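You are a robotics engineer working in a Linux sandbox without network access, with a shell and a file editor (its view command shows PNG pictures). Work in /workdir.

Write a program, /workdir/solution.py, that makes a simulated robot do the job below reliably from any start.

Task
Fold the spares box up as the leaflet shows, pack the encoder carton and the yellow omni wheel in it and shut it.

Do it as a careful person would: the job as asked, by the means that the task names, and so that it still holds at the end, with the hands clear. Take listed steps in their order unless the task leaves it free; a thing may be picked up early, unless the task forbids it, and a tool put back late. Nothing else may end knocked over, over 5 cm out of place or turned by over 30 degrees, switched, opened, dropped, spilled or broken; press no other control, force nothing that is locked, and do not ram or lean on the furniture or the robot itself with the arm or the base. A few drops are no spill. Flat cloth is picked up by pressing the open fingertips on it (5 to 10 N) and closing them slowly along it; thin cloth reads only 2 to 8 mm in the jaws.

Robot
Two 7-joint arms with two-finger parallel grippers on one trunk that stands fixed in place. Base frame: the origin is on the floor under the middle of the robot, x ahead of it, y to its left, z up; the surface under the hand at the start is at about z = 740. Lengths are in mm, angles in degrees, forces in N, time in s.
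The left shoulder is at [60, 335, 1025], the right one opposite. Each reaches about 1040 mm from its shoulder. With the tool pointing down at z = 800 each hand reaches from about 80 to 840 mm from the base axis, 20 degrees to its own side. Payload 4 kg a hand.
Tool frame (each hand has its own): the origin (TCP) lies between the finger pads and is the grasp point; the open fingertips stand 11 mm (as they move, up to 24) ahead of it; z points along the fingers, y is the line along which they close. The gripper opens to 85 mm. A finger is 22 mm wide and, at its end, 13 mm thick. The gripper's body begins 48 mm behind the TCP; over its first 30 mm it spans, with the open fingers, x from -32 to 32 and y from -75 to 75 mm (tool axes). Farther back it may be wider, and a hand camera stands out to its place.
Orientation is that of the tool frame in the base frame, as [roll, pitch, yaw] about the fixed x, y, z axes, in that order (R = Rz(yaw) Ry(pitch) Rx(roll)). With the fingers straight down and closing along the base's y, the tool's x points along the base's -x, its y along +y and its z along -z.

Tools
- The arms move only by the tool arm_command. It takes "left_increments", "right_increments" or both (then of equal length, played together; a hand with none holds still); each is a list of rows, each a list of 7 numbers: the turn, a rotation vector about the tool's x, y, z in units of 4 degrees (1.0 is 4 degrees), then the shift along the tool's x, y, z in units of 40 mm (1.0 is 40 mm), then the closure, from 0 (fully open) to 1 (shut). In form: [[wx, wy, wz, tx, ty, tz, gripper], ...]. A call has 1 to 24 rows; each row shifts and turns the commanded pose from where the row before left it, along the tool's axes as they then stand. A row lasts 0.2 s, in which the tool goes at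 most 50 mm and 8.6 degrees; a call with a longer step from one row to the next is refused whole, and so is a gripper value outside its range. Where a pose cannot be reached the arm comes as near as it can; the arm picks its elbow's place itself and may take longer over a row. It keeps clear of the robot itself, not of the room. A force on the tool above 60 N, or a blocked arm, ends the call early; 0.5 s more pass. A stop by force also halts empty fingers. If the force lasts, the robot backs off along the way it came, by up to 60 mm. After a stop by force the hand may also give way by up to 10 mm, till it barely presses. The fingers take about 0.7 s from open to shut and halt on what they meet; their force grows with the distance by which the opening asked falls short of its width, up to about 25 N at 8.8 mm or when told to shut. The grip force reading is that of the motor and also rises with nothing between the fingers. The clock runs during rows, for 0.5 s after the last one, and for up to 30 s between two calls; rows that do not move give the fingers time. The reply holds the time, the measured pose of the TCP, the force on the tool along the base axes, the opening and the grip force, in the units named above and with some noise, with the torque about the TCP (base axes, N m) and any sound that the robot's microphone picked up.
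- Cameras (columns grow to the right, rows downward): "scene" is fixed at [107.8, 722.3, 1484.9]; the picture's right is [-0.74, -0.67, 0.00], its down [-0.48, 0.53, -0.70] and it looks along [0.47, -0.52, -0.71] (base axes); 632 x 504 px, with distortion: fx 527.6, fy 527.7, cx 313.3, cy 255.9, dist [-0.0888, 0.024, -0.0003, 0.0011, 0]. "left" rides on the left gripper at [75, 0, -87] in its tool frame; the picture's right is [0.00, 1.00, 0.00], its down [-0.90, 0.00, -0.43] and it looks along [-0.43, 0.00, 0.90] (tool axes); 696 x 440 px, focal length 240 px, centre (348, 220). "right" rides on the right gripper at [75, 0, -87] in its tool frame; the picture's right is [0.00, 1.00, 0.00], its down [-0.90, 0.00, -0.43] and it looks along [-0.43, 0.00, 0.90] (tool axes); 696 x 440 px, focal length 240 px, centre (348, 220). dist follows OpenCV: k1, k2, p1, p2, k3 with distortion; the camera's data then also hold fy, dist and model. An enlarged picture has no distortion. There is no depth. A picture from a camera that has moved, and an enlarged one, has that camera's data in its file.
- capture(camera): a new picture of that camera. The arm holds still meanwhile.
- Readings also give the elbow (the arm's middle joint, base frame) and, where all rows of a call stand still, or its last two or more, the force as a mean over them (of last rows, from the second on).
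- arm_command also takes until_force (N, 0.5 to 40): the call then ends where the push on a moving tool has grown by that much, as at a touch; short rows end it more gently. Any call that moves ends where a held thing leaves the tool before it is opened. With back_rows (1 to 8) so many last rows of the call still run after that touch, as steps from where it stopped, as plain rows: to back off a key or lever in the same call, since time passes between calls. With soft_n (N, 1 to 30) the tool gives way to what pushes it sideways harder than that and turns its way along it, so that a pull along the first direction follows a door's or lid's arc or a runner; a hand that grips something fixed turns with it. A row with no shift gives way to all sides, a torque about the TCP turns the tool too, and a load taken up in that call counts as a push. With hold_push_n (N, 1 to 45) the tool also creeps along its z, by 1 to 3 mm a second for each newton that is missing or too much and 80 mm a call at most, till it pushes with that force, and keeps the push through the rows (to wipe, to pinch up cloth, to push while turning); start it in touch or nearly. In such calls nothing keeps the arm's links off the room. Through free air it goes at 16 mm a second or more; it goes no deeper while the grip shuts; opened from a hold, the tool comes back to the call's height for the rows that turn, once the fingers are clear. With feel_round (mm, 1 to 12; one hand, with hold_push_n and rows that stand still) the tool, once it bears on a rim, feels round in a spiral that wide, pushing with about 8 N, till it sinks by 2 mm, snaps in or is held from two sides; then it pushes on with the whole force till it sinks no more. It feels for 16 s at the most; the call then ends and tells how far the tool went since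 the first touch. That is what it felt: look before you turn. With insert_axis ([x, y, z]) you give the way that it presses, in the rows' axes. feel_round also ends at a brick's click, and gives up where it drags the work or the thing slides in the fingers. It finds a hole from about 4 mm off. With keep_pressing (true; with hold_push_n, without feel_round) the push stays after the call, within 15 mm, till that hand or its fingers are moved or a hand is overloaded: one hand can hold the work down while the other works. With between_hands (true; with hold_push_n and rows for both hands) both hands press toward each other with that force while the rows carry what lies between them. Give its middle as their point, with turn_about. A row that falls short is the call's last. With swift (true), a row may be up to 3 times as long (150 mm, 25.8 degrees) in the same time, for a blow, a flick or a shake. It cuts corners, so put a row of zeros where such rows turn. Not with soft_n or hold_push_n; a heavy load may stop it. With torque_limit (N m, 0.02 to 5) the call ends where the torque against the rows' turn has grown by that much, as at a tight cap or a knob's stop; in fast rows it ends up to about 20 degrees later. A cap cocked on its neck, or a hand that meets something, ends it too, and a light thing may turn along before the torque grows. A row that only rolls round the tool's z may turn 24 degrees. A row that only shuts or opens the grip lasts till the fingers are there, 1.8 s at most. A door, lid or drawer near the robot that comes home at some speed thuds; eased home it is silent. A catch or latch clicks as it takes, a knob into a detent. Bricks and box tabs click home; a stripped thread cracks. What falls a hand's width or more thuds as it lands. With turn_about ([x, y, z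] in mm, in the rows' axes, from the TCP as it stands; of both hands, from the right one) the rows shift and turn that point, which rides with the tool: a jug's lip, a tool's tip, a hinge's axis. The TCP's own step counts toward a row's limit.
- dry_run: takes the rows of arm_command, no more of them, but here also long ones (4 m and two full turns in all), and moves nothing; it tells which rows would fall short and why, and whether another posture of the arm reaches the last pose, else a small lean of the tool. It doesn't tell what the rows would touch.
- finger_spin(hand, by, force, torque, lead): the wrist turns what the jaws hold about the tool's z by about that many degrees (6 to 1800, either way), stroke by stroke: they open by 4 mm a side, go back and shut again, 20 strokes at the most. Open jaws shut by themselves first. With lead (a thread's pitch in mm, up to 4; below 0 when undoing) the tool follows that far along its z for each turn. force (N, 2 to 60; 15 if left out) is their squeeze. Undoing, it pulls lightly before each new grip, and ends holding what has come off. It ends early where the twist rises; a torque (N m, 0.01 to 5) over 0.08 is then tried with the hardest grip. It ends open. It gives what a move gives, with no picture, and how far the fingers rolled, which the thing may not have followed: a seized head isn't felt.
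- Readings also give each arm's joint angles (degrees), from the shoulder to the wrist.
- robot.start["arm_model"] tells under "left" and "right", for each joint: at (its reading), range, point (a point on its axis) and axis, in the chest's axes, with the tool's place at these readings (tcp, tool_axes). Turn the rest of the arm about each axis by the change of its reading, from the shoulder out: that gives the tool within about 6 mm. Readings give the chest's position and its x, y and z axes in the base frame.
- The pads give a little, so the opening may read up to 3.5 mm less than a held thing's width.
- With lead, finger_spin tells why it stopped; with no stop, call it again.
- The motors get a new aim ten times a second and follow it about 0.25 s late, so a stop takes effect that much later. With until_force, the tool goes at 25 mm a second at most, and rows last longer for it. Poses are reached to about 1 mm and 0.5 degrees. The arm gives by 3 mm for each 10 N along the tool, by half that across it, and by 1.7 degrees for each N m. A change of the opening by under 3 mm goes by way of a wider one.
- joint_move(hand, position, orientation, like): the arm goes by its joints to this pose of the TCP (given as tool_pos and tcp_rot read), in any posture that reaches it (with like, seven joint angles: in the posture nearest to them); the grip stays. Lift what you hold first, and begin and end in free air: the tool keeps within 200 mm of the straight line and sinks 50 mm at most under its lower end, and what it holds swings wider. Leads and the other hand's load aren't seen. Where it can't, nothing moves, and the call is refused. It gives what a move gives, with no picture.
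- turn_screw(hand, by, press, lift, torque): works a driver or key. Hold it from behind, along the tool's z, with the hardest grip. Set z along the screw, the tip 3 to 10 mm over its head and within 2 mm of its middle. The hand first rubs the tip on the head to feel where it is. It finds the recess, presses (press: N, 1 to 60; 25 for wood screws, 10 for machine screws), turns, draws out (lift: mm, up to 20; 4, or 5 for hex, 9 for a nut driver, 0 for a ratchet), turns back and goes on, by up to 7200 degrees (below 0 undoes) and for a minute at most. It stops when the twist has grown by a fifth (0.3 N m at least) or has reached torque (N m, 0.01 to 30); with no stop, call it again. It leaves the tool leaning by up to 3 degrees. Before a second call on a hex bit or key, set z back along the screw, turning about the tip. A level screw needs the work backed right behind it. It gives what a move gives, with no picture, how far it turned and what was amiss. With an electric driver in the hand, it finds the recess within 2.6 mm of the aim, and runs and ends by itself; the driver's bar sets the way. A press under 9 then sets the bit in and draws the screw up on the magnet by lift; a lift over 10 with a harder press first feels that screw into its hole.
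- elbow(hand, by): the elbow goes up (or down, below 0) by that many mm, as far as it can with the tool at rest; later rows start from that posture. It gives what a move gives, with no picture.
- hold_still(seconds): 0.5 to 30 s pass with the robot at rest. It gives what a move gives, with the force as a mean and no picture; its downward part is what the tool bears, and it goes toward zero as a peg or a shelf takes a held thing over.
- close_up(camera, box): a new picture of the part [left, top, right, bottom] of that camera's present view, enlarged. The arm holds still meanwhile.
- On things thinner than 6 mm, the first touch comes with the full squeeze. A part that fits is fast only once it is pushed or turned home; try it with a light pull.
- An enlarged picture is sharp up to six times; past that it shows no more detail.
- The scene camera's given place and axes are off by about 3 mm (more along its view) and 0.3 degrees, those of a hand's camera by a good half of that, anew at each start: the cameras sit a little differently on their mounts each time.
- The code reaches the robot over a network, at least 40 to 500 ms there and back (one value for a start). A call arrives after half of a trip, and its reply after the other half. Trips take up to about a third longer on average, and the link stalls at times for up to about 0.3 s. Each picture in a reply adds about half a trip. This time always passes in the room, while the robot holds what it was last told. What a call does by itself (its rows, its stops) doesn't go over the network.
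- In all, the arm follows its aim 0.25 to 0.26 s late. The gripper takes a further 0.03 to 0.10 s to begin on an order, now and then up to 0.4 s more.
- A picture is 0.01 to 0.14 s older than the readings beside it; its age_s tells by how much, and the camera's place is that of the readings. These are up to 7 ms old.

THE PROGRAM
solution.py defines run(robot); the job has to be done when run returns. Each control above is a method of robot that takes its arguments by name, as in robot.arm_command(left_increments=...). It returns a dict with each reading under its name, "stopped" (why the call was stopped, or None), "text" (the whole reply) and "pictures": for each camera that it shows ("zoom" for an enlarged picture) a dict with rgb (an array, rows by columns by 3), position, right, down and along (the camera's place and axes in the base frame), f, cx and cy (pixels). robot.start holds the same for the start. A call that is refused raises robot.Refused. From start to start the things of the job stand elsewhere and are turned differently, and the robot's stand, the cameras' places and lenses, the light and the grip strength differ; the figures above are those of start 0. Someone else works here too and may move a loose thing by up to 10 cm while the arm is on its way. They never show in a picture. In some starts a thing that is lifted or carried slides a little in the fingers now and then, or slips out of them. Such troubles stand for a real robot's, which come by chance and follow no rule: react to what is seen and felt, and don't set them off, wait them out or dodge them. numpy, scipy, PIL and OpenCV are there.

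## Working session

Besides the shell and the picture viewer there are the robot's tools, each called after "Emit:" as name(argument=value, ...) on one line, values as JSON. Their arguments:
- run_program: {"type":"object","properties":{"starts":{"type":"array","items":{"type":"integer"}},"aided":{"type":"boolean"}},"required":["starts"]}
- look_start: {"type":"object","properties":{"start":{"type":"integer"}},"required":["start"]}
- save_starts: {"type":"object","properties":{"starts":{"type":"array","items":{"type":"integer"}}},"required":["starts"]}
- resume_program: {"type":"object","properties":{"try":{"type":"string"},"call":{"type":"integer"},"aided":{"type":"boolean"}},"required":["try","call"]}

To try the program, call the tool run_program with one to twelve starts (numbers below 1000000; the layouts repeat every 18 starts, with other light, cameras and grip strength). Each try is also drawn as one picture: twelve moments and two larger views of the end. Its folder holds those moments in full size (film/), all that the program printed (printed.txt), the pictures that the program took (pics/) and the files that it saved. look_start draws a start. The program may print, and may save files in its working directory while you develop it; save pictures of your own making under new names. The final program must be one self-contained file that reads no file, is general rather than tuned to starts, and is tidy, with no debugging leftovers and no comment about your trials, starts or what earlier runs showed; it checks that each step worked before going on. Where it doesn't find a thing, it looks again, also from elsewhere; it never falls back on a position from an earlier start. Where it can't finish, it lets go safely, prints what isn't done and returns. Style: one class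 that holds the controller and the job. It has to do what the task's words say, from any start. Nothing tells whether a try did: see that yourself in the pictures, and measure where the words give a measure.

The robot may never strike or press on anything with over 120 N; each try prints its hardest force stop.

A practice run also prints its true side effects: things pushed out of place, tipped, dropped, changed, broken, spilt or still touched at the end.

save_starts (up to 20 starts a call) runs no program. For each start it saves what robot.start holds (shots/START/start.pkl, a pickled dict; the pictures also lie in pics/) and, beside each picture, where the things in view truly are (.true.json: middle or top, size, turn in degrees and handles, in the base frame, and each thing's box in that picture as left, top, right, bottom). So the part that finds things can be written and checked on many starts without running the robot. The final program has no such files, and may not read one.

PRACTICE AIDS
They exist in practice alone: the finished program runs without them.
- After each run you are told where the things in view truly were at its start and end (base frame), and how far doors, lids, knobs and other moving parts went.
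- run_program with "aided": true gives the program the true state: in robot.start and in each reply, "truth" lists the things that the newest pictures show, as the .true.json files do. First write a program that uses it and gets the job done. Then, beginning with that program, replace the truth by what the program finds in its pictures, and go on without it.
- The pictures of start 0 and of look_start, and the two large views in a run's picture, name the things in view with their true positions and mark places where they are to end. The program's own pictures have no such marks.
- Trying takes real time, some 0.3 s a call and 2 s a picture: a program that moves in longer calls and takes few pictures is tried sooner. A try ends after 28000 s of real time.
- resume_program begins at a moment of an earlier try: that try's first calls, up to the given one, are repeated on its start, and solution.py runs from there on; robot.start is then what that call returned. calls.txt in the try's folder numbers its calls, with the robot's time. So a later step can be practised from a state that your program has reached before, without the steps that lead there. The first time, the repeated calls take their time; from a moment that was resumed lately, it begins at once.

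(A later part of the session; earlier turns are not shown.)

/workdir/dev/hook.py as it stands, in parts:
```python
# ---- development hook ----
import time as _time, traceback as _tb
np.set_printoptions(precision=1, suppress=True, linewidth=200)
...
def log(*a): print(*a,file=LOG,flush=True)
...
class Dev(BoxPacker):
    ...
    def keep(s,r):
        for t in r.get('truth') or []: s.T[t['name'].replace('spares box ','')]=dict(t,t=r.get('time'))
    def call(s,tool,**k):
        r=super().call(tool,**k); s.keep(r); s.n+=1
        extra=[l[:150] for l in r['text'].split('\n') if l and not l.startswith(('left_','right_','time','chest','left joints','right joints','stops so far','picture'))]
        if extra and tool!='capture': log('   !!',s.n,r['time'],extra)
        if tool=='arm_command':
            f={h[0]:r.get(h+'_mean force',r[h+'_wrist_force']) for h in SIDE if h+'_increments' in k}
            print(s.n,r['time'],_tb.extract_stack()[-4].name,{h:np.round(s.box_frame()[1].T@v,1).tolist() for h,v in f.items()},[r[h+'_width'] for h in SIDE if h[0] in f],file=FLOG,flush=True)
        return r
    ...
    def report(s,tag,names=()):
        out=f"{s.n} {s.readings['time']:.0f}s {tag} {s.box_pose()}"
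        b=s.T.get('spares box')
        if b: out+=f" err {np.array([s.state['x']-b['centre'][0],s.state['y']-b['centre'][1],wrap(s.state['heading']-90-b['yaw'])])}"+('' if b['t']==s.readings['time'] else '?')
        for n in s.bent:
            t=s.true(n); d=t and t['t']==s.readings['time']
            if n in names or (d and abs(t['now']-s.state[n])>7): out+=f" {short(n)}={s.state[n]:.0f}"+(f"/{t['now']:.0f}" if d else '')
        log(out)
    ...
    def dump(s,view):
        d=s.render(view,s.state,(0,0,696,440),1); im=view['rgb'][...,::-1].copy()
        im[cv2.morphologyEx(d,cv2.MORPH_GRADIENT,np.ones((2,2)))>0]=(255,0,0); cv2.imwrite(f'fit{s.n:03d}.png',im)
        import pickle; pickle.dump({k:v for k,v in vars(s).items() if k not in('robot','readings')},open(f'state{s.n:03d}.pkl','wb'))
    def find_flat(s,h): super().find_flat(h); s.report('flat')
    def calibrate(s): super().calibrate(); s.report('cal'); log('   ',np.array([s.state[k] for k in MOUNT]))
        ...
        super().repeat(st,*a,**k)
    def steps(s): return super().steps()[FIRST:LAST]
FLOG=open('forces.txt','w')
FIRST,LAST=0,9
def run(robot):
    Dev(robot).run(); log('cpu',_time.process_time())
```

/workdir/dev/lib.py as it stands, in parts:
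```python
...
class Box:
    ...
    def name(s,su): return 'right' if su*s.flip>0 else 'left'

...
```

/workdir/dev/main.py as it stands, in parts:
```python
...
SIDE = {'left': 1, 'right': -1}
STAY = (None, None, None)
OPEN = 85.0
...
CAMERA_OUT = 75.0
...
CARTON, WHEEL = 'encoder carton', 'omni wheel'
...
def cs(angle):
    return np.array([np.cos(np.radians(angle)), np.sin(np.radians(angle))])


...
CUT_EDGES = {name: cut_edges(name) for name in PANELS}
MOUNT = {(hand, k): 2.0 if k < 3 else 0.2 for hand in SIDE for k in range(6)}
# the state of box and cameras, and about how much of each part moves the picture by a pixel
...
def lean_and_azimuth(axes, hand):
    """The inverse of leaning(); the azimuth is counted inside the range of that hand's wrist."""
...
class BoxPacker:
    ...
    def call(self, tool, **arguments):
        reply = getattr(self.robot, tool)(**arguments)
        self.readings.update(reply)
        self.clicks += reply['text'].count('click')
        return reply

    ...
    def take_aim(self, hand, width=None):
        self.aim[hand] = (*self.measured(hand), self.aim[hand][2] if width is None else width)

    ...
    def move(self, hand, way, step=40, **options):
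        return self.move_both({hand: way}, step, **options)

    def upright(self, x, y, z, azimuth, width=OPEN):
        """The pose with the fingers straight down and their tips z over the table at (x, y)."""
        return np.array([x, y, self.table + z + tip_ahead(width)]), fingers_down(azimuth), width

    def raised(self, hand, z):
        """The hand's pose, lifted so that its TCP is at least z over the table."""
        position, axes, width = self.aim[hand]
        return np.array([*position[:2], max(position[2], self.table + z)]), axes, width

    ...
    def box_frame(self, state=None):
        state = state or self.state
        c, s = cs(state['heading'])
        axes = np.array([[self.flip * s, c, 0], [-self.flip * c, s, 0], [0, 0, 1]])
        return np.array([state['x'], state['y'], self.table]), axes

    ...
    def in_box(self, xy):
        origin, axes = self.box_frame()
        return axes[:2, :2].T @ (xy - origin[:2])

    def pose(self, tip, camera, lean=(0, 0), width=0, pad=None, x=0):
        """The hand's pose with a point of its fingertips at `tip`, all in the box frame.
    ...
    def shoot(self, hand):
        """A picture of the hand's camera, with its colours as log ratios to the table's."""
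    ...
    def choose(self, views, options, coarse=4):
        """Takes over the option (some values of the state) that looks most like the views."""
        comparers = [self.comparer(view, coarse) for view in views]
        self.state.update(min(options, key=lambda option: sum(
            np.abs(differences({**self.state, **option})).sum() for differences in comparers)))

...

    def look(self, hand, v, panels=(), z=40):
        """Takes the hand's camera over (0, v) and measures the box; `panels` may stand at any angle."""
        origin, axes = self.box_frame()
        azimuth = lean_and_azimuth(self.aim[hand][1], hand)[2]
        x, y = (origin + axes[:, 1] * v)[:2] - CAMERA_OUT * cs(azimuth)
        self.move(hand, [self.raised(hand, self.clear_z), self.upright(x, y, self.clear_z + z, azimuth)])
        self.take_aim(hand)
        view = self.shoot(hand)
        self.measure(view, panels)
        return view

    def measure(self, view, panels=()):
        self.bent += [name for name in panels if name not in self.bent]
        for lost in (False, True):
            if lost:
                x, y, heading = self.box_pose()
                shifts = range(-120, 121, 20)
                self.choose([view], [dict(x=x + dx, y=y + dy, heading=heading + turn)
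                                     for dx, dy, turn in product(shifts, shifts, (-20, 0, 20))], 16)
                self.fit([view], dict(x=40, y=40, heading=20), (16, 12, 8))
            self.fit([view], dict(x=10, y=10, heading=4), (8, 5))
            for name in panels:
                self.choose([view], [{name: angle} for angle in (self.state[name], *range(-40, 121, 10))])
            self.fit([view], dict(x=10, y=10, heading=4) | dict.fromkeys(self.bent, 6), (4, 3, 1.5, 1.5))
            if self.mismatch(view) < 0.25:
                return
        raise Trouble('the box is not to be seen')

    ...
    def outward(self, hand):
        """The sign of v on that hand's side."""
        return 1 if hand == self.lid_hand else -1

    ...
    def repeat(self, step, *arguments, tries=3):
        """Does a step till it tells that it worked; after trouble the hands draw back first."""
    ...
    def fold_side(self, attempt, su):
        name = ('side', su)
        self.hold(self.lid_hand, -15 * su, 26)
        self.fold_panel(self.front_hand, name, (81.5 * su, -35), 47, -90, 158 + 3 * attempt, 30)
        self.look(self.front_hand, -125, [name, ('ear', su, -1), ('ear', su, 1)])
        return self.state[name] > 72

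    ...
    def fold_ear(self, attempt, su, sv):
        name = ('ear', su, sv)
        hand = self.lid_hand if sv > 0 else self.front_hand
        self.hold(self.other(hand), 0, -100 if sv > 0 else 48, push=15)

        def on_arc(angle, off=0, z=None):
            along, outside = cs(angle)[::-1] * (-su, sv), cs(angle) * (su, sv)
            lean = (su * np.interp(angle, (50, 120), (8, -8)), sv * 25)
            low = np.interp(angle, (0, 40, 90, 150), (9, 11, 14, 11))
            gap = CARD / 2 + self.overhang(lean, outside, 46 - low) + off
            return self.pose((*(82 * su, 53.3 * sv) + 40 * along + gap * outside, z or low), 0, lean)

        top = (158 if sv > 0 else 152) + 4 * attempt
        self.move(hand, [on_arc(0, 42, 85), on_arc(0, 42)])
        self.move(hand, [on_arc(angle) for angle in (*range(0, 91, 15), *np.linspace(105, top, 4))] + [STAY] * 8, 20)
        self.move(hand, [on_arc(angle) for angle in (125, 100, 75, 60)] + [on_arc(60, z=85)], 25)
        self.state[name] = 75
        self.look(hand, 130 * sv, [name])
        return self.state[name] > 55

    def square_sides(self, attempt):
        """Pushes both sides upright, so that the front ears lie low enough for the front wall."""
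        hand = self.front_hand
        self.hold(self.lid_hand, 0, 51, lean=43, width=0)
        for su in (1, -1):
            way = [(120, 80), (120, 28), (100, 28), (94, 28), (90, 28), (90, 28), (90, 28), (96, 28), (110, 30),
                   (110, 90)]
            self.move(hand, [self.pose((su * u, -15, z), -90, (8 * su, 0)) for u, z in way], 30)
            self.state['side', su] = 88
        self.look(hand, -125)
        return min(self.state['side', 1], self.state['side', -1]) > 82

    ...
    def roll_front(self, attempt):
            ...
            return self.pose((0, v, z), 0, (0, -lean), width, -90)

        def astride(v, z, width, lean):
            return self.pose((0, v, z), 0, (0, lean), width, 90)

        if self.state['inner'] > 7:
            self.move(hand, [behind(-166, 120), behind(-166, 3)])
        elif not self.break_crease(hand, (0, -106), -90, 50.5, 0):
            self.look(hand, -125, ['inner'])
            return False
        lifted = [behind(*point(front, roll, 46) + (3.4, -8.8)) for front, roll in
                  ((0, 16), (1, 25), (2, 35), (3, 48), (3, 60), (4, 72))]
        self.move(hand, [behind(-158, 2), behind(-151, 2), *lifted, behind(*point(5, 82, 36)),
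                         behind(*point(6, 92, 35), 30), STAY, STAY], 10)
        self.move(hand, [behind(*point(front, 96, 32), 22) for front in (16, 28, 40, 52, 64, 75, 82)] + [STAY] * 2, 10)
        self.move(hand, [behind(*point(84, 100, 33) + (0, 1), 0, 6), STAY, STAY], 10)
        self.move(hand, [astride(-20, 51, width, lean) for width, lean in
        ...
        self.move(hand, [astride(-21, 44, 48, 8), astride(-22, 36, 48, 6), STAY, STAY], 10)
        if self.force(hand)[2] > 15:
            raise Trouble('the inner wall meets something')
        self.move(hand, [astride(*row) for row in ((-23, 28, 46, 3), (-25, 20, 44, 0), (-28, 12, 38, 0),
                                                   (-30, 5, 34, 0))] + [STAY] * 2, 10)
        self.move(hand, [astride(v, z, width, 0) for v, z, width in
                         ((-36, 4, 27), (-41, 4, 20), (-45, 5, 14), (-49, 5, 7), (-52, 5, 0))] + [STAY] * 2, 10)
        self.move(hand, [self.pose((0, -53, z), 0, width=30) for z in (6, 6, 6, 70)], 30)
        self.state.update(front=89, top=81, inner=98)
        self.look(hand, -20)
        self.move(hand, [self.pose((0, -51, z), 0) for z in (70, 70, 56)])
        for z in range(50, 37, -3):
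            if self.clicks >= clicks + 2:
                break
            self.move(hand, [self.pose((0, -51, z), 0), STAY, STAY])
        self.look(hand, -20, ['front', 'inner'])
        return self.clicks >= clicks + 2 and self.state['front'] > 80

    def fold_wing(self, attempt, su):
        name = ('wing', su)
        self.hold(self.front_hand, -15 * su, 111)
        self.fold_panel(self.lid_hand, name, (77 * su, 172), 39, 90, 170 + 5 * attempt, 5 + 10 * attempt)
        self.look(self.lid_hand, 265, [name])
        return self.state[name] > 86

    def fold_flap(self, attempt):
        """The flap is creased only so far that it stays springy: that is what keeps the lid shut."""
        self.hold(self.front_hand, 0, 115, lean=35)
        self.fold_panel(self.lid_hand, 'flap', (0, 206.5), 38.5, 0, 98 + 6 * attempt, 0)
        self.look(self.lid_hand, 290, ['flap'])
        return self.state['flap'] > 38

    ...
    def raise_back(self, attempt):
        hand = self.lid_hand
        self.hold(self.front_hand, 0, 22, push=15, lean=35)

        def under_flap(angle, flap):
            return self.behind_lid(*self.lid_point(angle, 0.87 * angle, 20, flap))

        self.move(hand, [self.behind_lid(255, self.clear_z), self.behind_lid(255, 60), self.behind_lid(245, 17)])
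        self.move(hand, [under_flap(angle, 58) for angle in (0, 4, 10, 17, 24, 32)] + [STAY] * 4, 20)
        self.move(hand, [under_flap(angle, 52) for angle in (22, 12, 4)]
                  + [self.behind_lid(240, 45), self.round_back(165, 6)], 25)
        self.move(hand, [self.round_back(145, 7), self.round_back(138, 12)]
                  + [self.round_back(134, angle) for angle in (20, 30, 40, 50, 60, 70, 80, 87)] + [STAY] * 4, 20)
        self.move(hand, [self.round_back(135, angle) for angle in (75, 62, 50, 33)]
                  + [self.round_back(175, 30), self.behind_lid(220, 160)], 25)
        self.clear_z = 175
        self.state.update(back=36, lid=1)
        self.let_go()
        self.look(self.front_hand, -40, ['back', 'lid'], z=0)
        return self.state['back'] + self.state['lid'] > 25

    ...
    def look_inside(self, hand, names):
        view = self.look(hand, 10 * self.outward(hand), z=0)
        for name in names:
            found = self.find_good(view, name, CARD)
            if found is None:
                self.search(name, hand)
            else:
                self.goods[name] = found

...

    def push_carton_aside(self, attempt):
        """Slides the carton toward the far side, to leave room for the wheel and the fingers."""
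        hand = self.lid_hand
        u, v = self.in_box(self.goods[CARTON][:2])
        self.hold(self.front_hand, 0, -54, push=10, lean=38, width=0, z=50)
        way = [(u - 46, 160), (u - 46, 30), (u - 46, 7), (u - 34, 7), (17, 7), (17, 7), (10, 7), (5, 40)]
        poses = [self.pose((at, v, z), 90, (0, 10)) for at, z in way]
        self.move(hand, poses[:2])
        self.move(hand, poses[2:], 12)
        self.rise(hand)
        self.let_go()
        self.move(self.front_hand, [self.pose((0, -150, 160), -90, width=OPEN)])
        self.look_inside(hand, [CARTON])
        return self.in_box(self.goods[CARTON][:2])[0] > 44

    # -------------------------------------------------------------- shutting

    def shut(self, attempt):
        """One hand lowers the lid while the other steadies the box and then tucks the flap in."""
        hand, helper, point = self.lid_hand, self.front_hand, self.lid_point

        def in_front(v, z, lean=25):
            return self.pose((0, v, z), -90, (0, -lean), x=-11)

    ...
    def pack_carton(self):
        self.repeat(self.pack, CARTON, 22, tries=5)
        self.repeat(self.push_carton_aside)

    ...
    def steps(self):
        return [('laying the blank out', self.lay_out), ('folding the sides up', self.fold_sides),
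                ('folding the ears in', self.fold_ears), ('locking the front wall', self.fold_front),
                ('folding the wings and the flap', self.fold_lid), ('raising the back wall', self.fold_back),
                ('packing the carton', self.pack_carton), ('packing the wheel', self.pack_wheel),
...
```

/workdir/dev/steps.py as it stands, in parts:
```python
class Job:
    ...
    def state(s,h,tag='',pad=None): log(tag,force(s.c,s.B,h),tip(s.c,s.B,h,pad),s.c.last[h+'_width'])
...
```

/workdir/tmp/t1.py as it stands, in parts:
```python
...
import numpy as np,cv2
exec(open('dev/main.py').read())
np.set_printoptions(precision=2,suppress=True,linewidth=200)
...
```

Emit:
run_program(starts=[13,15], aided=true)

```text
start 13: the program ran to its end; ended at 508 s after 228 calls; force stops 0; side effects: none; picture: runs/041_start13/film.png
truly, at the start (base frame, mm): spares box middle [492.0, 23.0, 741.0], turned -33.0 degrees; encoder carton middle [304.0, 183.0, 749.0], turned -110.0 degrees; spares box inside top [493.0, 25.0, 743.0], turned -33.0 degrees; yellow omni wheel middle [310.0, -202.0, 748.0], turned -61.0 degrees; spares box left lid wing middle [500.0, 207.0, 741.0], turned to 0.0 degrees (shut 90.0, open 0.0); spares box left back ear middle [448.0, 147.0, 741.0], turned to 0.0 degrees (shut 90.0, open 0.0); orange ball middle [539.0, -219.0, 765.0], turned 56.0 degrees; spares box lid middle [578.0, 153.0, 741.0], turned to -0.0 degrees (shut 90.0, open 0.0); spares box lid flap middle [616.0, 212.0, 741.0], turned to 0.0 degrees (shut 90.0, open 0.0); spares box inner wall middle [419.0, -88.0, 741.0], turned to 0.0 degrees (shut 90.0, open 0.0); spares box wall top middle [434.0, -66.0, 741.0], turned to -0.0 degrees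 (shut 90.0, open 0.0); ball dish middle [539.0, -219.0, 749.0], turned -127.0 degrees; spares box front wall middle [448.0, -44.0, 741.0], turned to -0.0 degrees (shut 90.0, open 0.0); spares box right front ear middle [535.0, -103.0, 741.0], turned to -0.0 degrees (shut 90.0, open 0.0); spares box back wall middle [536.0, 90.0, 741.0], turned to -0.0 degrees (shut 90.0, open 0.0); spares box left side middle [404.0, 81.0, 741.0], turned to -0.0 degrees (shut 90.0, open 0.0)
truly, at the end (base frame, mm): spares box middle [509.0, 32.0, 741.0], turned -6.0 degrees; encoder carton middle [560.0, 28.0, 752.0], turned -96.0 degrees; spares box inside top [509.0, 34.0, 743.0], turned -6.0 degrees; yellow omni wheel middle [310.0, -202.0, 748.0], turned -61.0 degrees; spares box lid flap middle [527.0, 215.0, 843.0], turned to 49.7 degrees (shut 90.0, open 0.0); spares box left lid wing middle [446.0, 171.0, 811.0], turned to 91.0 degrees (shut 90.0, open 0.0); orange ball middle [539.0, -219.0, 765.0], turned 56.0 degrees; ball dish middle [539.0, -219.0, 749.0], turned -127.0 degrees; spares box lid middle [523.0, 170.0, 796.0], turned to 1.2 degrees (shut 90.0, open 0.0); spares box right lid wing middle [598.0, 156.0, 811.0], turned to 92.5 degrees (shut 90.0, open 0.0); spares box left back ear middle [460.0, 93.0, 765.0], turned to 84.6 degrees (shut 90.0, open 0.0); spares box back wall middle [517.0, 108.0, 754.0], turned to 32.6 degrees (shut 90.0, open 0.0)
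truly, parts that move: spares box left lid wing turns from 90 (shut) to 0 (open) degrees: 0 at the start, 0 to 170.8 on the way, 91 at the end; spares box left back ear turns from 90 (shut) to 0 (open) degrees: 0 at the start, -58.6 to 153.9 on the way, 84.6 at the end; spares box lid turns from 90 (shut) to 0 (open) degrees: -0 at the start, -0.2 to 14.4 on the way, 1.2 at the end; spares box lid flap turns from 90 (shut) to 0 (open) degrees: 0 at the start, 0 to 100.9 on the way, 49.7 at the end; spares box inner wall turns from 90 (shut) to 0 (open) degrees: 0 at the start, 0 to 109.2 on the way, 97.9 at the end; spares box wall top turns from 90 (shut) to 0 (open) degrees: -0 at the start, -0 to 97.1 on the way, 81.1 at the end; spares box front wall turns from 90 (shut) to 0 (open) degrees: -0 at the start, -0.2 to 90.4 on the way, 89.4 at the end; spares box right front ear turns from 90 (shut) to 0 (open) degrees: -0 at the start, -27.9 to 152.8 on the way, 89.6 at the end
Stopped: out of reach. Not done: packing the carton, packing the wheel, shutting the box.

start 15: the program ran to its end; ended at 139 s after 58 calls; force stops 0; side effects: none; picture: runs/041_start15/film.png
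truly, at the start (base frame, mm): spares box middle [464.0, -99.0, 741.0], turned 180.0 degrees; encoder carton middle [416.0, 211.0, 749.0], turned 123.0 degrees; spares box inside top [464.0, -101.0, 743.0], turned 180.0 degrees; yellow omni wheel middle [292.0, -497.0, 748.0], turned 161.0 degrees; spares box left front ear middle [569.0, -17.0, 741.0], turned to -0.0 degrees (shut 90.0, open 0.0); spares box inner wall middle [464.0, 34.0, 741.0], turned to 0.0 degrees (shut 90.0, open 0.0); spares box wall top middle [464.0, 8.0, 741.0], turned to -0.0 degrees (shut 90.0, open 0.0); spares box front wall middle [464.0, -19.0, 741.0], turned to -0.0 degrees (shut 90.0, open 0.0); spares box left side middle [569.0, -99.0, 741.0], turned to -0.0 degrees (shut 90.0, open 0.0); leaflet middle [787.0, -97.0, 873.0], turned -88.0 degrees; spares box right front ear middle [359.0, -17.0, 741.0], turned to -0.0 degrees (shut 90.0, open 0.0); spares box left back ear middle [569.0, -179.0, 741.0], turned to 0.0 degrees (shut 90.0, open 0.0); spares box right side middle [359.0, -99.0, 741.0], turned to -0.0 degrees (shut 90.0, open 0.0); spares box back wall middle [464.0, -179.0, 741.0], turned to -0.0 degrees (shut 90.0, open 0.0); orange ball middle [456.0, -405.0, 765.0], turned 106.0 degrees; spares box right back ear middle [359.0, -179.0, 741.0], turned to 0.0 degrees (shut 90.0, open 0.0)
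truly, at the end (base frame, mm): spares box middle [476.0, -38.0, 741.0], turned 176.0 degrees; encoder carton middle [416.0, 211.0, 749.0], turned 123.0 degrees; spares box inside top [476.0, -40.0, 743.0], turned 176.0 degrees; yellow omni wheel middle [292.0, -497.0, 748.0], turned 161.0 degrees; orange ball middle [456.0, -405.0, 765.0], turned 106.0 degrees; ball dish middle [456.0, -405.0, 749.0], turned -77.0 degrees; spares box lid flap middle [462.0, -264.0, 742.0], turned to 0.0 degrees (shut 90.0, open 0.0); spares box lid middle [466.0, -193.0, 742.0], turned to -0.1 degrees (shut 90.0, open 0.0); spares box right lid wing middle [372.0, -190.0, 742.0], turned to 0.0 degrees (shut 90.0, open 0.0); spares box left lid wing middle [560.0, -202.0, 742.0], turned to 0.0 degrees (shut 90.0, open 0.0); spares box right back ear middle [378.0, -110.0, 765.0], turned to -25.1 degrees (shut 90.0, open 0.0); spares box back wall middle [471.0, -119.0, 742.0], turned to 0.1 degrees (shut 90.0, open 0.0); spares box left back ear middle [575.0, -124.0, 742.0], turned to 0.2 degrees (shut 90.0, open 0.0); spares box inner wall middle [484.0, 95.0, 742.0], turned to -0.0 degrees (shut 90.0, open 0.0)
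truly, parts that move: spares box left front ear turns from 90 (shut) to 0 (open) degrees: -0 at the start, -0 to -0 on the way, 0 at the end; spares box inner wall turns from 90 (shut) to 0 (open) degrees: 0 at the start, 0 to 0 on the way, -0 at the end; spares box wall top turns from 90 (shut) to 0 (open) degrees: -0 at the start, -0 to -0 on the way, -0 at the end; spares box front wall turns from 90 (shut) to 0 (open) degrees: -0 at the start, -0 to 0.2 on the way, 0 at the end; spares box left side turns from 90 (shut) to 0 (open) degrees: -0 at the start, -0 to 0.1 on the way, 0.1 at the end; spares box right front ear turns from 90 (shut) to 0 (open) degrees: -0 at the start, -51.5 to 0.2 on the way, -25.1 at the end; spares box left back ear turns from 90 (shut) to 0 (open) degrees: 0 at the start, 0 to 0.2 on the way, 0.2 at the end; spares box right side turns from 90 (shut) to 0 (open) degrees: -0 at the start, -0 to 152.6 on the way, 88.7 at the end
Stopped: it does not stay as it should. Not done: folding the sides up, folding the ears in, locking the front wall, folding the wings and the flap, raising the back wall, packing the carton, packing the wheel, shutting the box.
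```

```bash
cd /workdir; for d in $(ls -d runs/* | tail -2); do echo $d; cat $d/printed.txt | tail -5; cut -c1-170 $d/log.txt; done
```

```text
runs/041_start13
Stopped: out of reach. Not done: packing the carton, packing the wheel, shutting the box.
10 plan [493.9  23.1  56.5] [461.9  26.6  56.5] [490.  30.  85.] 2.1
13 41s flat [493.5  25.4  56.8] err [ 1.5  2.4 -0.2]?
   !! 18 52.2 ['stopped in row 3 (left hand): the held thing left the tool; the commanded pose is now the measured one']
20 54s flat [488.7  34.2  81.9] err [ 0.7  1.2 -0.1]?
20 plan [488.7  34.2  81.9] [489.4  32.1  83.5] [490.  30.  85.] 2.1
23 57s flat [488.8  34.3  82. ] err [0.8 1.3 0. ]?
29 69s flat [491.2  33.3  84.8] err [ 0.2  1.3 -0.2]?
29 plan [491.2  33.3  84.8] [491.2  33.3  84.8] [491.2  33.3  84.8] 2.4
35 78s cal [491.7  32.8  84.9] err [ 0.7  0.8 -0.1]?
    [ 0.8 -1.4  0.8 -0.  -0.  -0.1 -0.7  1.4 -1.1  0.   0.1 -0.2]
46 110s look 0.03 [498.1  31.8  85.9] err [ 1.1  1.8 -0.1]? S-=90 E--=-30 E-+=-40
   !! 47 112.8 ['stopped in row 3 (left hand): the held thing left the tool; the commanded pose is now the measured one']
60 141s look 0.03 [496.1  30.9  85.3] err [1.1 0.9 0.3]? S+=86 E+-=-14 E++=-14
   !! 61 144.1 ['stopped in row 3 (left hand): the held thing left the tool; the commanded pose is now the measured one']
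70 162s look 0.02 [497.7  30.7  85.2] err [1.7 1.7 0.2]? E+-=-40
RETRY fold_ear (1, -1) 1
75 175s look 0.02 [497.3  30.9  85.3] err [1.3 1.9 0.3]? E+-=86
80 187s look 0.02 [498.   30.7  85.2] err [2.  1.7 0.2]? E--=66
89 209s look 0.01 [497.7  30.5  85.3] err [1.7 1.5 0.3]? E++=86
94 222s look 0.01 [498.3  30.3  85.4] err [1.3 1.3 0.4]? E-+=86
102 242s look 0.03 [498.1  29.6  85.3] err [1.1 1.6 0.3]?
115 280s look 0.04 [498.3  28.9  84.2] err [-0.7 -1.1 -0.8]?
   !! 118 285.3 ['heard: click, click']
120 287s look 0.04 [498.7  27.3  84.3] err [-0.3 -1.7 -0.7]? front=89 inner=98
133 318s look 0.01 [499.   32.5  85.5] err [1.  0.5 0.5]? W+=93
   !! 134 322.1 ['stopped in row 3 (right hand): the held thing left the tool; the commanded pose is now the measured one']
147 346s look 0.01 [505.1  33.6  84.3] err [1.1 0.6 0.3]? W-=92
   !! 148 349.1 ['stopped in row 3 (right hand): the held thing left the tool; the commanded pose is now the measured one']
161 373s look 0.01 [505.1  32.3  84.7] err [ 2.1  0.3 -0.3]? flap=52
   !! 162 376.2 ['stopped in row 3 (right hand): the held thing left the tool; the commanded pose is now the measured one']
174 405s look 0.01 [504.6  31.4  84.4] err [ 1.6 -0.6  0.4]? back=35 lid=3
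178 encoder carton [305.3 183.6  69.9  40. ] ([304.0, 183.0, 749.0], -110.0) [-213.4  131.8]
189 433s look 0.03 [509.1  32.4  84.2] err [1.1 1.4 0.2]?
189 encoder carton [530.3  31.2  84.5  39.7] ([529.0, 31.0, 752.0], -96.0) [21.3  1. ]
   !! 198 452.9 ['left hand out of reach, approached as far as the arm can: row 3 (row 3: the arm would meet the other arm; short by 28.0 mm and 4.0 degrees)']
TROUBLE 198 push_carton_aside out of reach
RETRY push_carton_aside () 1
   !! 210 473.9 ['left hand out of reach, approached as far as the arm can: row 3 (row 3: the arm would meet the other arm; short by 25.0 mm and 4.0 degrees)']
TROUBLE 210 push_carton_aside out of reach
RETRY push_carton_aside () 2
   !! 222 495.2 ['left hand out of reach, approached as far as the arm can: row 3 (row 3: the arm would meet the other arm; short by 26.0 mm and 4.0 degrees)']
TROUBLE 222 push_carton_aside out of reach
cpu 40.107477306
runs/041_start15
Stopped: it does not stay as it should. Not done: folding the sides up, folding the ears in, locking the front wall, folding the wings and the flap, raising the back wall, packing the carton, packing the wheel, shutting the box.
10 plan [ 465.3 -101.   269.8] [467.6 -30.5 270. ] [470. -20. 270.] 0.2
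13 33s flat [ 466.8 -100.9  269.6] err [ 2.8 -1.9 -0.4]?
20 46s flat [472.7 -39.6 267.4] err [ 2.7 -1.6 -0.6]?
20 plan [472.7 -39.6 267.4] [472.7 -39.6 267.4] [472.7 -39.6 267.4] 1.1
26 56s cal [471.4 -39.6 267.7] err [ 1.4 -1.6 -0.3]?
    [ 1.5  1.6  2.3 -0.2 -0.1 -0.   0.3  0.3 -1.  -0.2  0.1 -0.2]
38 93s look 0.03 [479.8 -39.4 266.6] err [ 0.8 -1.4  0.6]? S-=-41 E--=30 E-+=42
RETRY fold_side (-1,) 1
42 103s look 0.03 [480.  -39.3 266.6] err [ 1.  -1.3  0.6]? S-=-40 E--=29 E-+=-2
RETRY fold_side (-1,) 2
46 113s look 0.03 [479.8 -39.4 266.7] err [ 0.8 -1.4  0.7]? S-=-40 E--=29 E-+=47
RETRY fold_side (-1,) 3
50 123s look 0.03 [479.6 -39.2 266.6] err [ 0.6 -1.2  0.6]? S-=-41 E--=30 E-+=50
   !! 52 127.7 ['stopped in row 3 (right hand): the held thing left the tool; the commanded pose is now the measured one']
cpu 17.684725977
```

```bash
cd /workdir; python3 - <<'E'
import cv2,numpy as np
f=['runs/041_start15/fit038.png']+[f'runs/041_start13/fit{n:03d}.png' for n in (46,70,75,94,115,147,174,189)]
ims=[cv2.resize(cv2.imread(x)[:400,60:636],None,fx=1,fy=1) for x in f]
cv2.imwrite('tmp/m.png',np.vstack([np.hstack(ims[i:i+3]) for i in (0,3,6)]))
E
```

```text
(no output)
```

View /workdir/tmp/m.png

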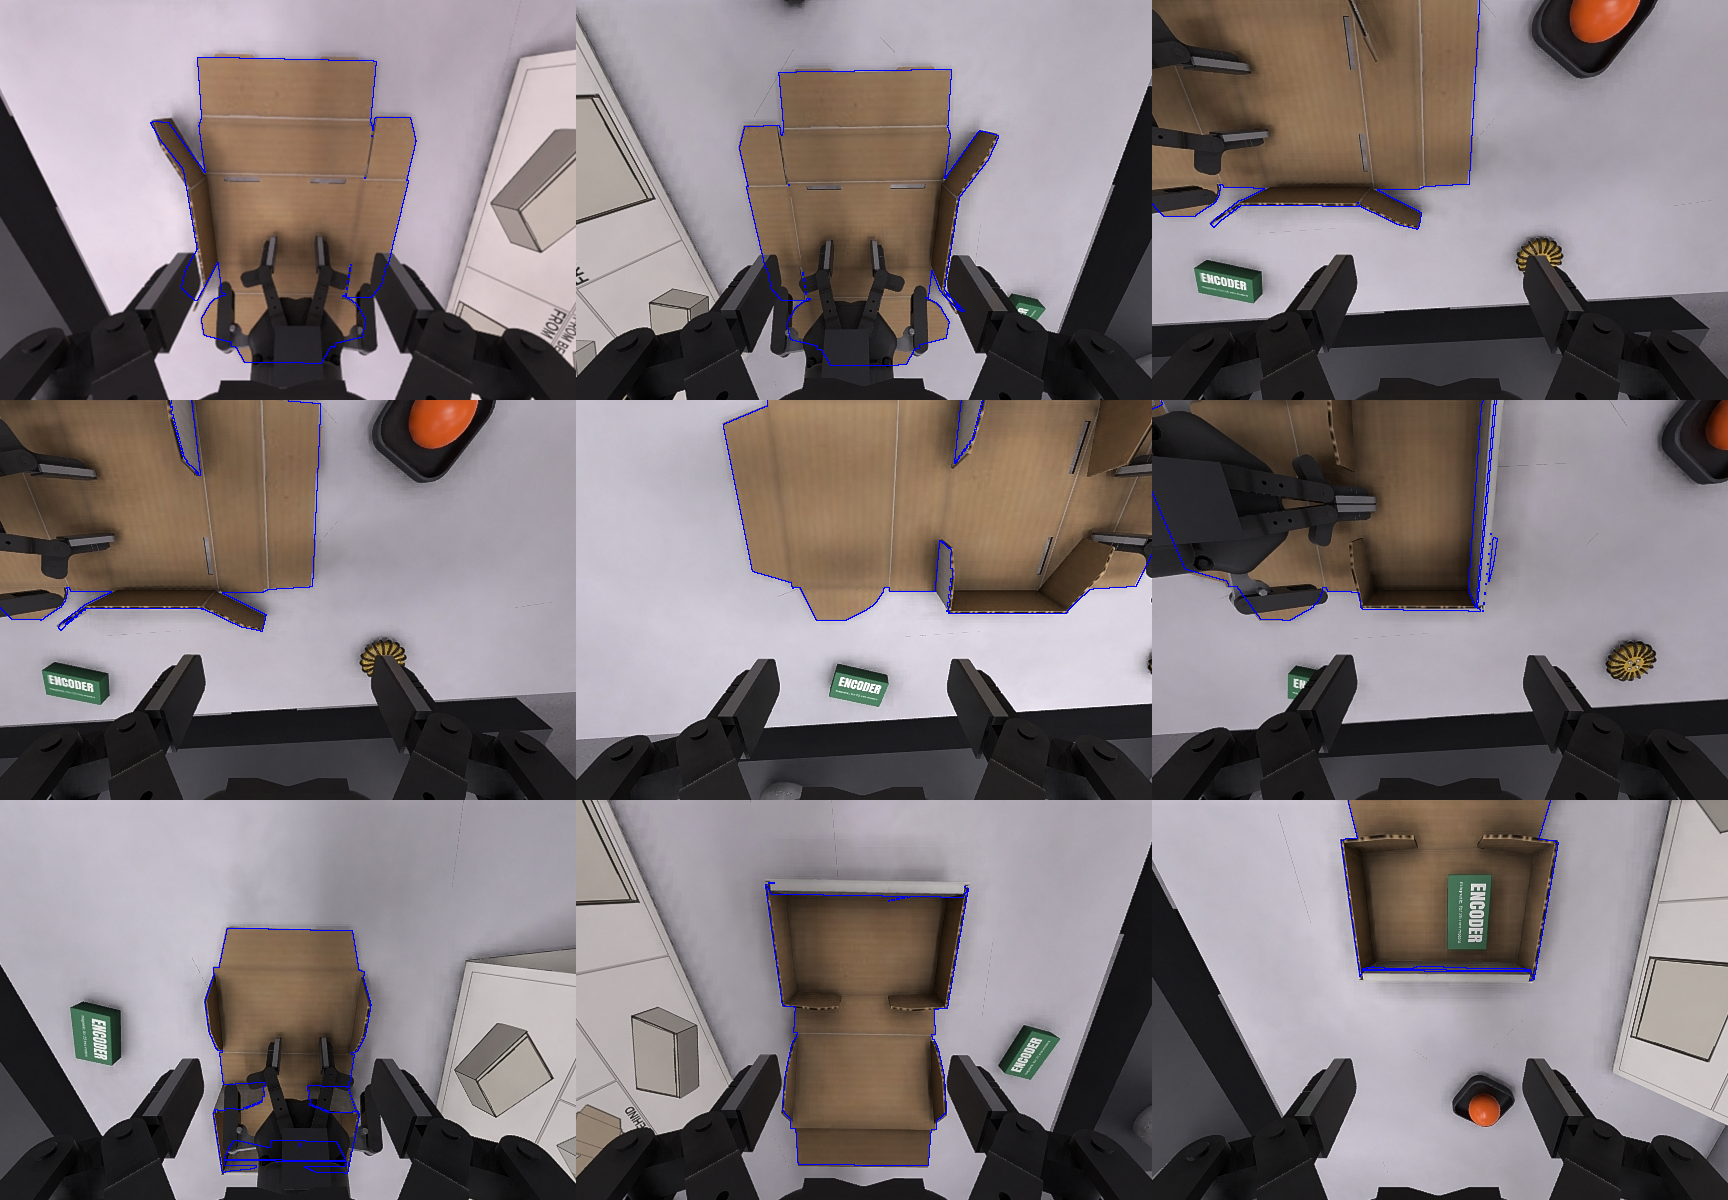

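```bash
cd /workdir; cat > dev/ed.py <<'E'
def edit(pairs,f='dev/main.py'):
    s=open(f).read()
    for a,b in pairs:
        if isinstance(a,tuple):
            i=s.index(a[0]); j=s.index(a[1],i); s=s[:i]+b+s[j:]
        else:
            assert s.count(a)==1,(s.count(a),a); s=s.replace(a,b)
    open(f,'w').write(s)
E
python3 - <<'E'
import sys; sys.path.insert(0,'dev'); from ed import edit
edit([
(("    def look(self, hand, v","    def measure("),'''    def look(self, hand, u, v, panels=(), z=40):
        """Takes the hand's camera over (u, v) and measures the box; `panels` may stand at any angle."""
        origin, axes = self.box_frame()
        azimuth = lean_and_azimuth(self.aim[hand][1], hand)[2]
        x, y = (origin + axes @ (u, v, 0))[:2] - CAMERA_OUT * cs(azimuth)
        self.move(hand, [self.raised(hand, self.clear_z), self.upright(x, y, self.clear_z + z, azimuth)])
        self.take_aim(hand)
        view = self.shoot(hand)
        self.measure(view, panels)
        return view

'''),
("""            for name in panels:
                self.choose([view], [{name: angle} for angle in (self.state[name], *range(-40, 121, 10))])
""","""            for name in 2 * list(panels):
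                angles = range(-50 if name[0] == 'ear' else 0, 121, 10)
                self.choose([view], [{}] + [{name: angle} for angle in angles])
"""),
("self.look(self.front_hand, -125, [name, ('ear', su, -1), ('ear', su, 1)])",
 "ears = [('ear', su, -1), ('ear', su, 1)]\n        self.state.update(dict.fromkeys(ears, -20))\n        self.look(self.front_hand, 0, -125, [name, *ears])"),
("self.look(hand, 130 * sv, [name])","self.look(hand, 20 + 55 * su, 135 * sv, [name])"),
("self.look(hand, -125)","self.look(hand, 0, -125)"),
("self.look(hand, -125, ['inner'])","self.look(hand, 60, -125, ['inner'])"),
("""        self.state.update(front=89, top=81, inner=98)
        self.look(hand, -20)
""","""        self.state.update(LOCKED)
        self.bent = [name for name in self.bent if name not in LOCKED]
        self.look(hand, 70, -30)
"""),
("self.look(hand, -20, ['front', 'inner'])\n        return self.clicks >= clicks + 2 and self.state['front'] > 80",
 "if self.clicks >= clicks + 2:\n            self.look(hand, 70, -30)\n            return True\n        self.look(hand, 70, -30, ['front', 'top', 'inner'])\n        return False"),
("self.look(self.lid_hand, 265, [name])","self.look(self.lid_hand, 0, 265, [name])"),
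("self.look(self.lid_hand, 290, ['flap'])","self.look(self.lid_hand, 60, 290, ['flap'])"),
("self.look(self.front_hand, -40, ['back', 'lid'], z=0)","self.look(self.front_hand, 0, -40, ['back', 'lid'], z=0)"),
("self.look(hand, 10 * self.outward(hand), z=0)","self.look(hand, 0, 40 * self.outward(hand), z=0)"),
("MOUNT = {","LOCKED = {'front': 89.4, 'top': 81, 'inner': 98, ('side', 1): 89.7, ('side', -1): 89.7,\n          ('ear', 1, -1): 89.6, ('ear', -1, -1): 89.6}\nMOUNT = {"),
(("    def push_carton_aside","    # -------------------------------------------------------------- shutting"),'''    def push_carton_aside(self, attempt):
        """Slides the carton to the far side, a finger behind it and one outside the wall, to leave room."""
        hand = min(SIDE, key=lambda hand: np.linalg.norm(self.in_box(self.aim[hand][0][:2])))
        v = np.clip(self.in_box(self.goods[CARTON][:2])[1], -12, 16)

        def astride(u, z, width=OPEN):
            return self.pose((u, v, z), 90 * self.outward(hand), width=width, pad=0)

        self.move(hand, [astride(92, 160), astride(92, 30), astride(82.5, 30)])
        if not self.move(hand, [astride(82.5, 13)], until_force=4)['stopped']:
            self.move(hand, [astride(83.5, 13, width) for width in (80, 75, 70, 65, 60, 55, 52, 52, 52)])
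        self.move(hand, [astride(87, 15, max(self.aim[hand][2], 64)), STAY, astride(88, 70, max(self.aim[hand][2], 64))], 20)
        self.look_inside(hand, [CARTON])
        return self.in_box(self.goods[CARTON][:2])[0] > 44

'''),
("self.repeat(self.pack, CARTON, 22, tries=5)","self.repeat(self.pack, CARTON, 24, tries=5)"),
])
edit([
("dict(t,t=r.get('time'))","dict(t,t=s.n)"),
("r=super().call(tool,**k); s.keep(r); s.n+=1","r=super().call(tool,**k); s.n+=1; s.keep(r)"),
("('' if b['t']==s.readings['time'] else '?')","('' if b['t']==s.n else '?')"),
("d=t and t['t']==s.readings['time']","d=t and t['t']==s.n"),
("if extra and tool!='capture':","if extra and tool!='capture' and not ('left the tool' in extra[0] and not s.carrying):"),
("""        import pickle; pickle.dump({k:v for k,v in vars(s).items() if k not in('robot','readings')},open(f'state{s.n:03d}.pkl','wb'))
""","""        pickle.dump({k:v for k,v in vars(s).items() if k in('state','flip','bent','table_colour','table')},open(f'state{s.n:03d}.pkl','wb'))
"""),
("import time as _time,","import pickle, base64, zlib, time as _time,"),
("    def steps(s): return super().steps()[FIRST:LAST]\n","""    def steps(s):
        def wrapped(k,f):
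            def g():
                log(f'== step {k} {f.__name__} from call {s.n}')
                pickle.dump({a:v for a,v in vars(s).items() if a not in('robot','readings')},open(f'step{k}.pkl','wb')); f()
            return g
        return [(n,wrapped(k,f)) for k,(n,f) in enumerate(super().steps())][FIRST:LAST]
"""),
("""FIRST,LAST=0,9
def run(robot):
    Dev(robot).run(); log""","""FIRST,LAST,SAVED=0,9,None
def run(robot):
    d=Dev(robot)
    if SAVED: vars(d).update(pickle.loads(zlib.decompress(base64.b64decode(SAVED))))
    d.run(); log"""),
],'dev/hook.py')
E
cat > dev/build.py <<'E'
import sys,glob,base64,zlib,pickle
# build.py [last step]  |  build.py last run_start first   (resume)
a=sys.argv[1:]; s=open('dev/main.py').read()+open('dev/hook.py').read()
if a: s+=f'LAST={a[0]}\n'
if len(a)>1:
    b=open(f'runs/{a[1]}/step{a[2]}.pkl','rb').read(); s+=f'FIRST={a[2]}\nSAVED={base64.b64encode(zlib.compress(b))!r}\n'; print('resume',a[1],'call',pickle.loads(b)['n'])
open('solution.py','w').write(s)
E
cat > dev/logs.sh <<'E'
# logs.sh [run number] [grep -v pattern]
n=${1:-$(ls runs | tail -1 | cut -c1-3)}; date
for d in runs/${n}_*; do echo "## $d $(tail -1 $d/printed.txt | cut -c1-110)"; grep -vE "${2:-zzzz}" $d/log.txt | cut -c1-150; done
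E
python3 dev/build.py
```

```text
(no output)
```

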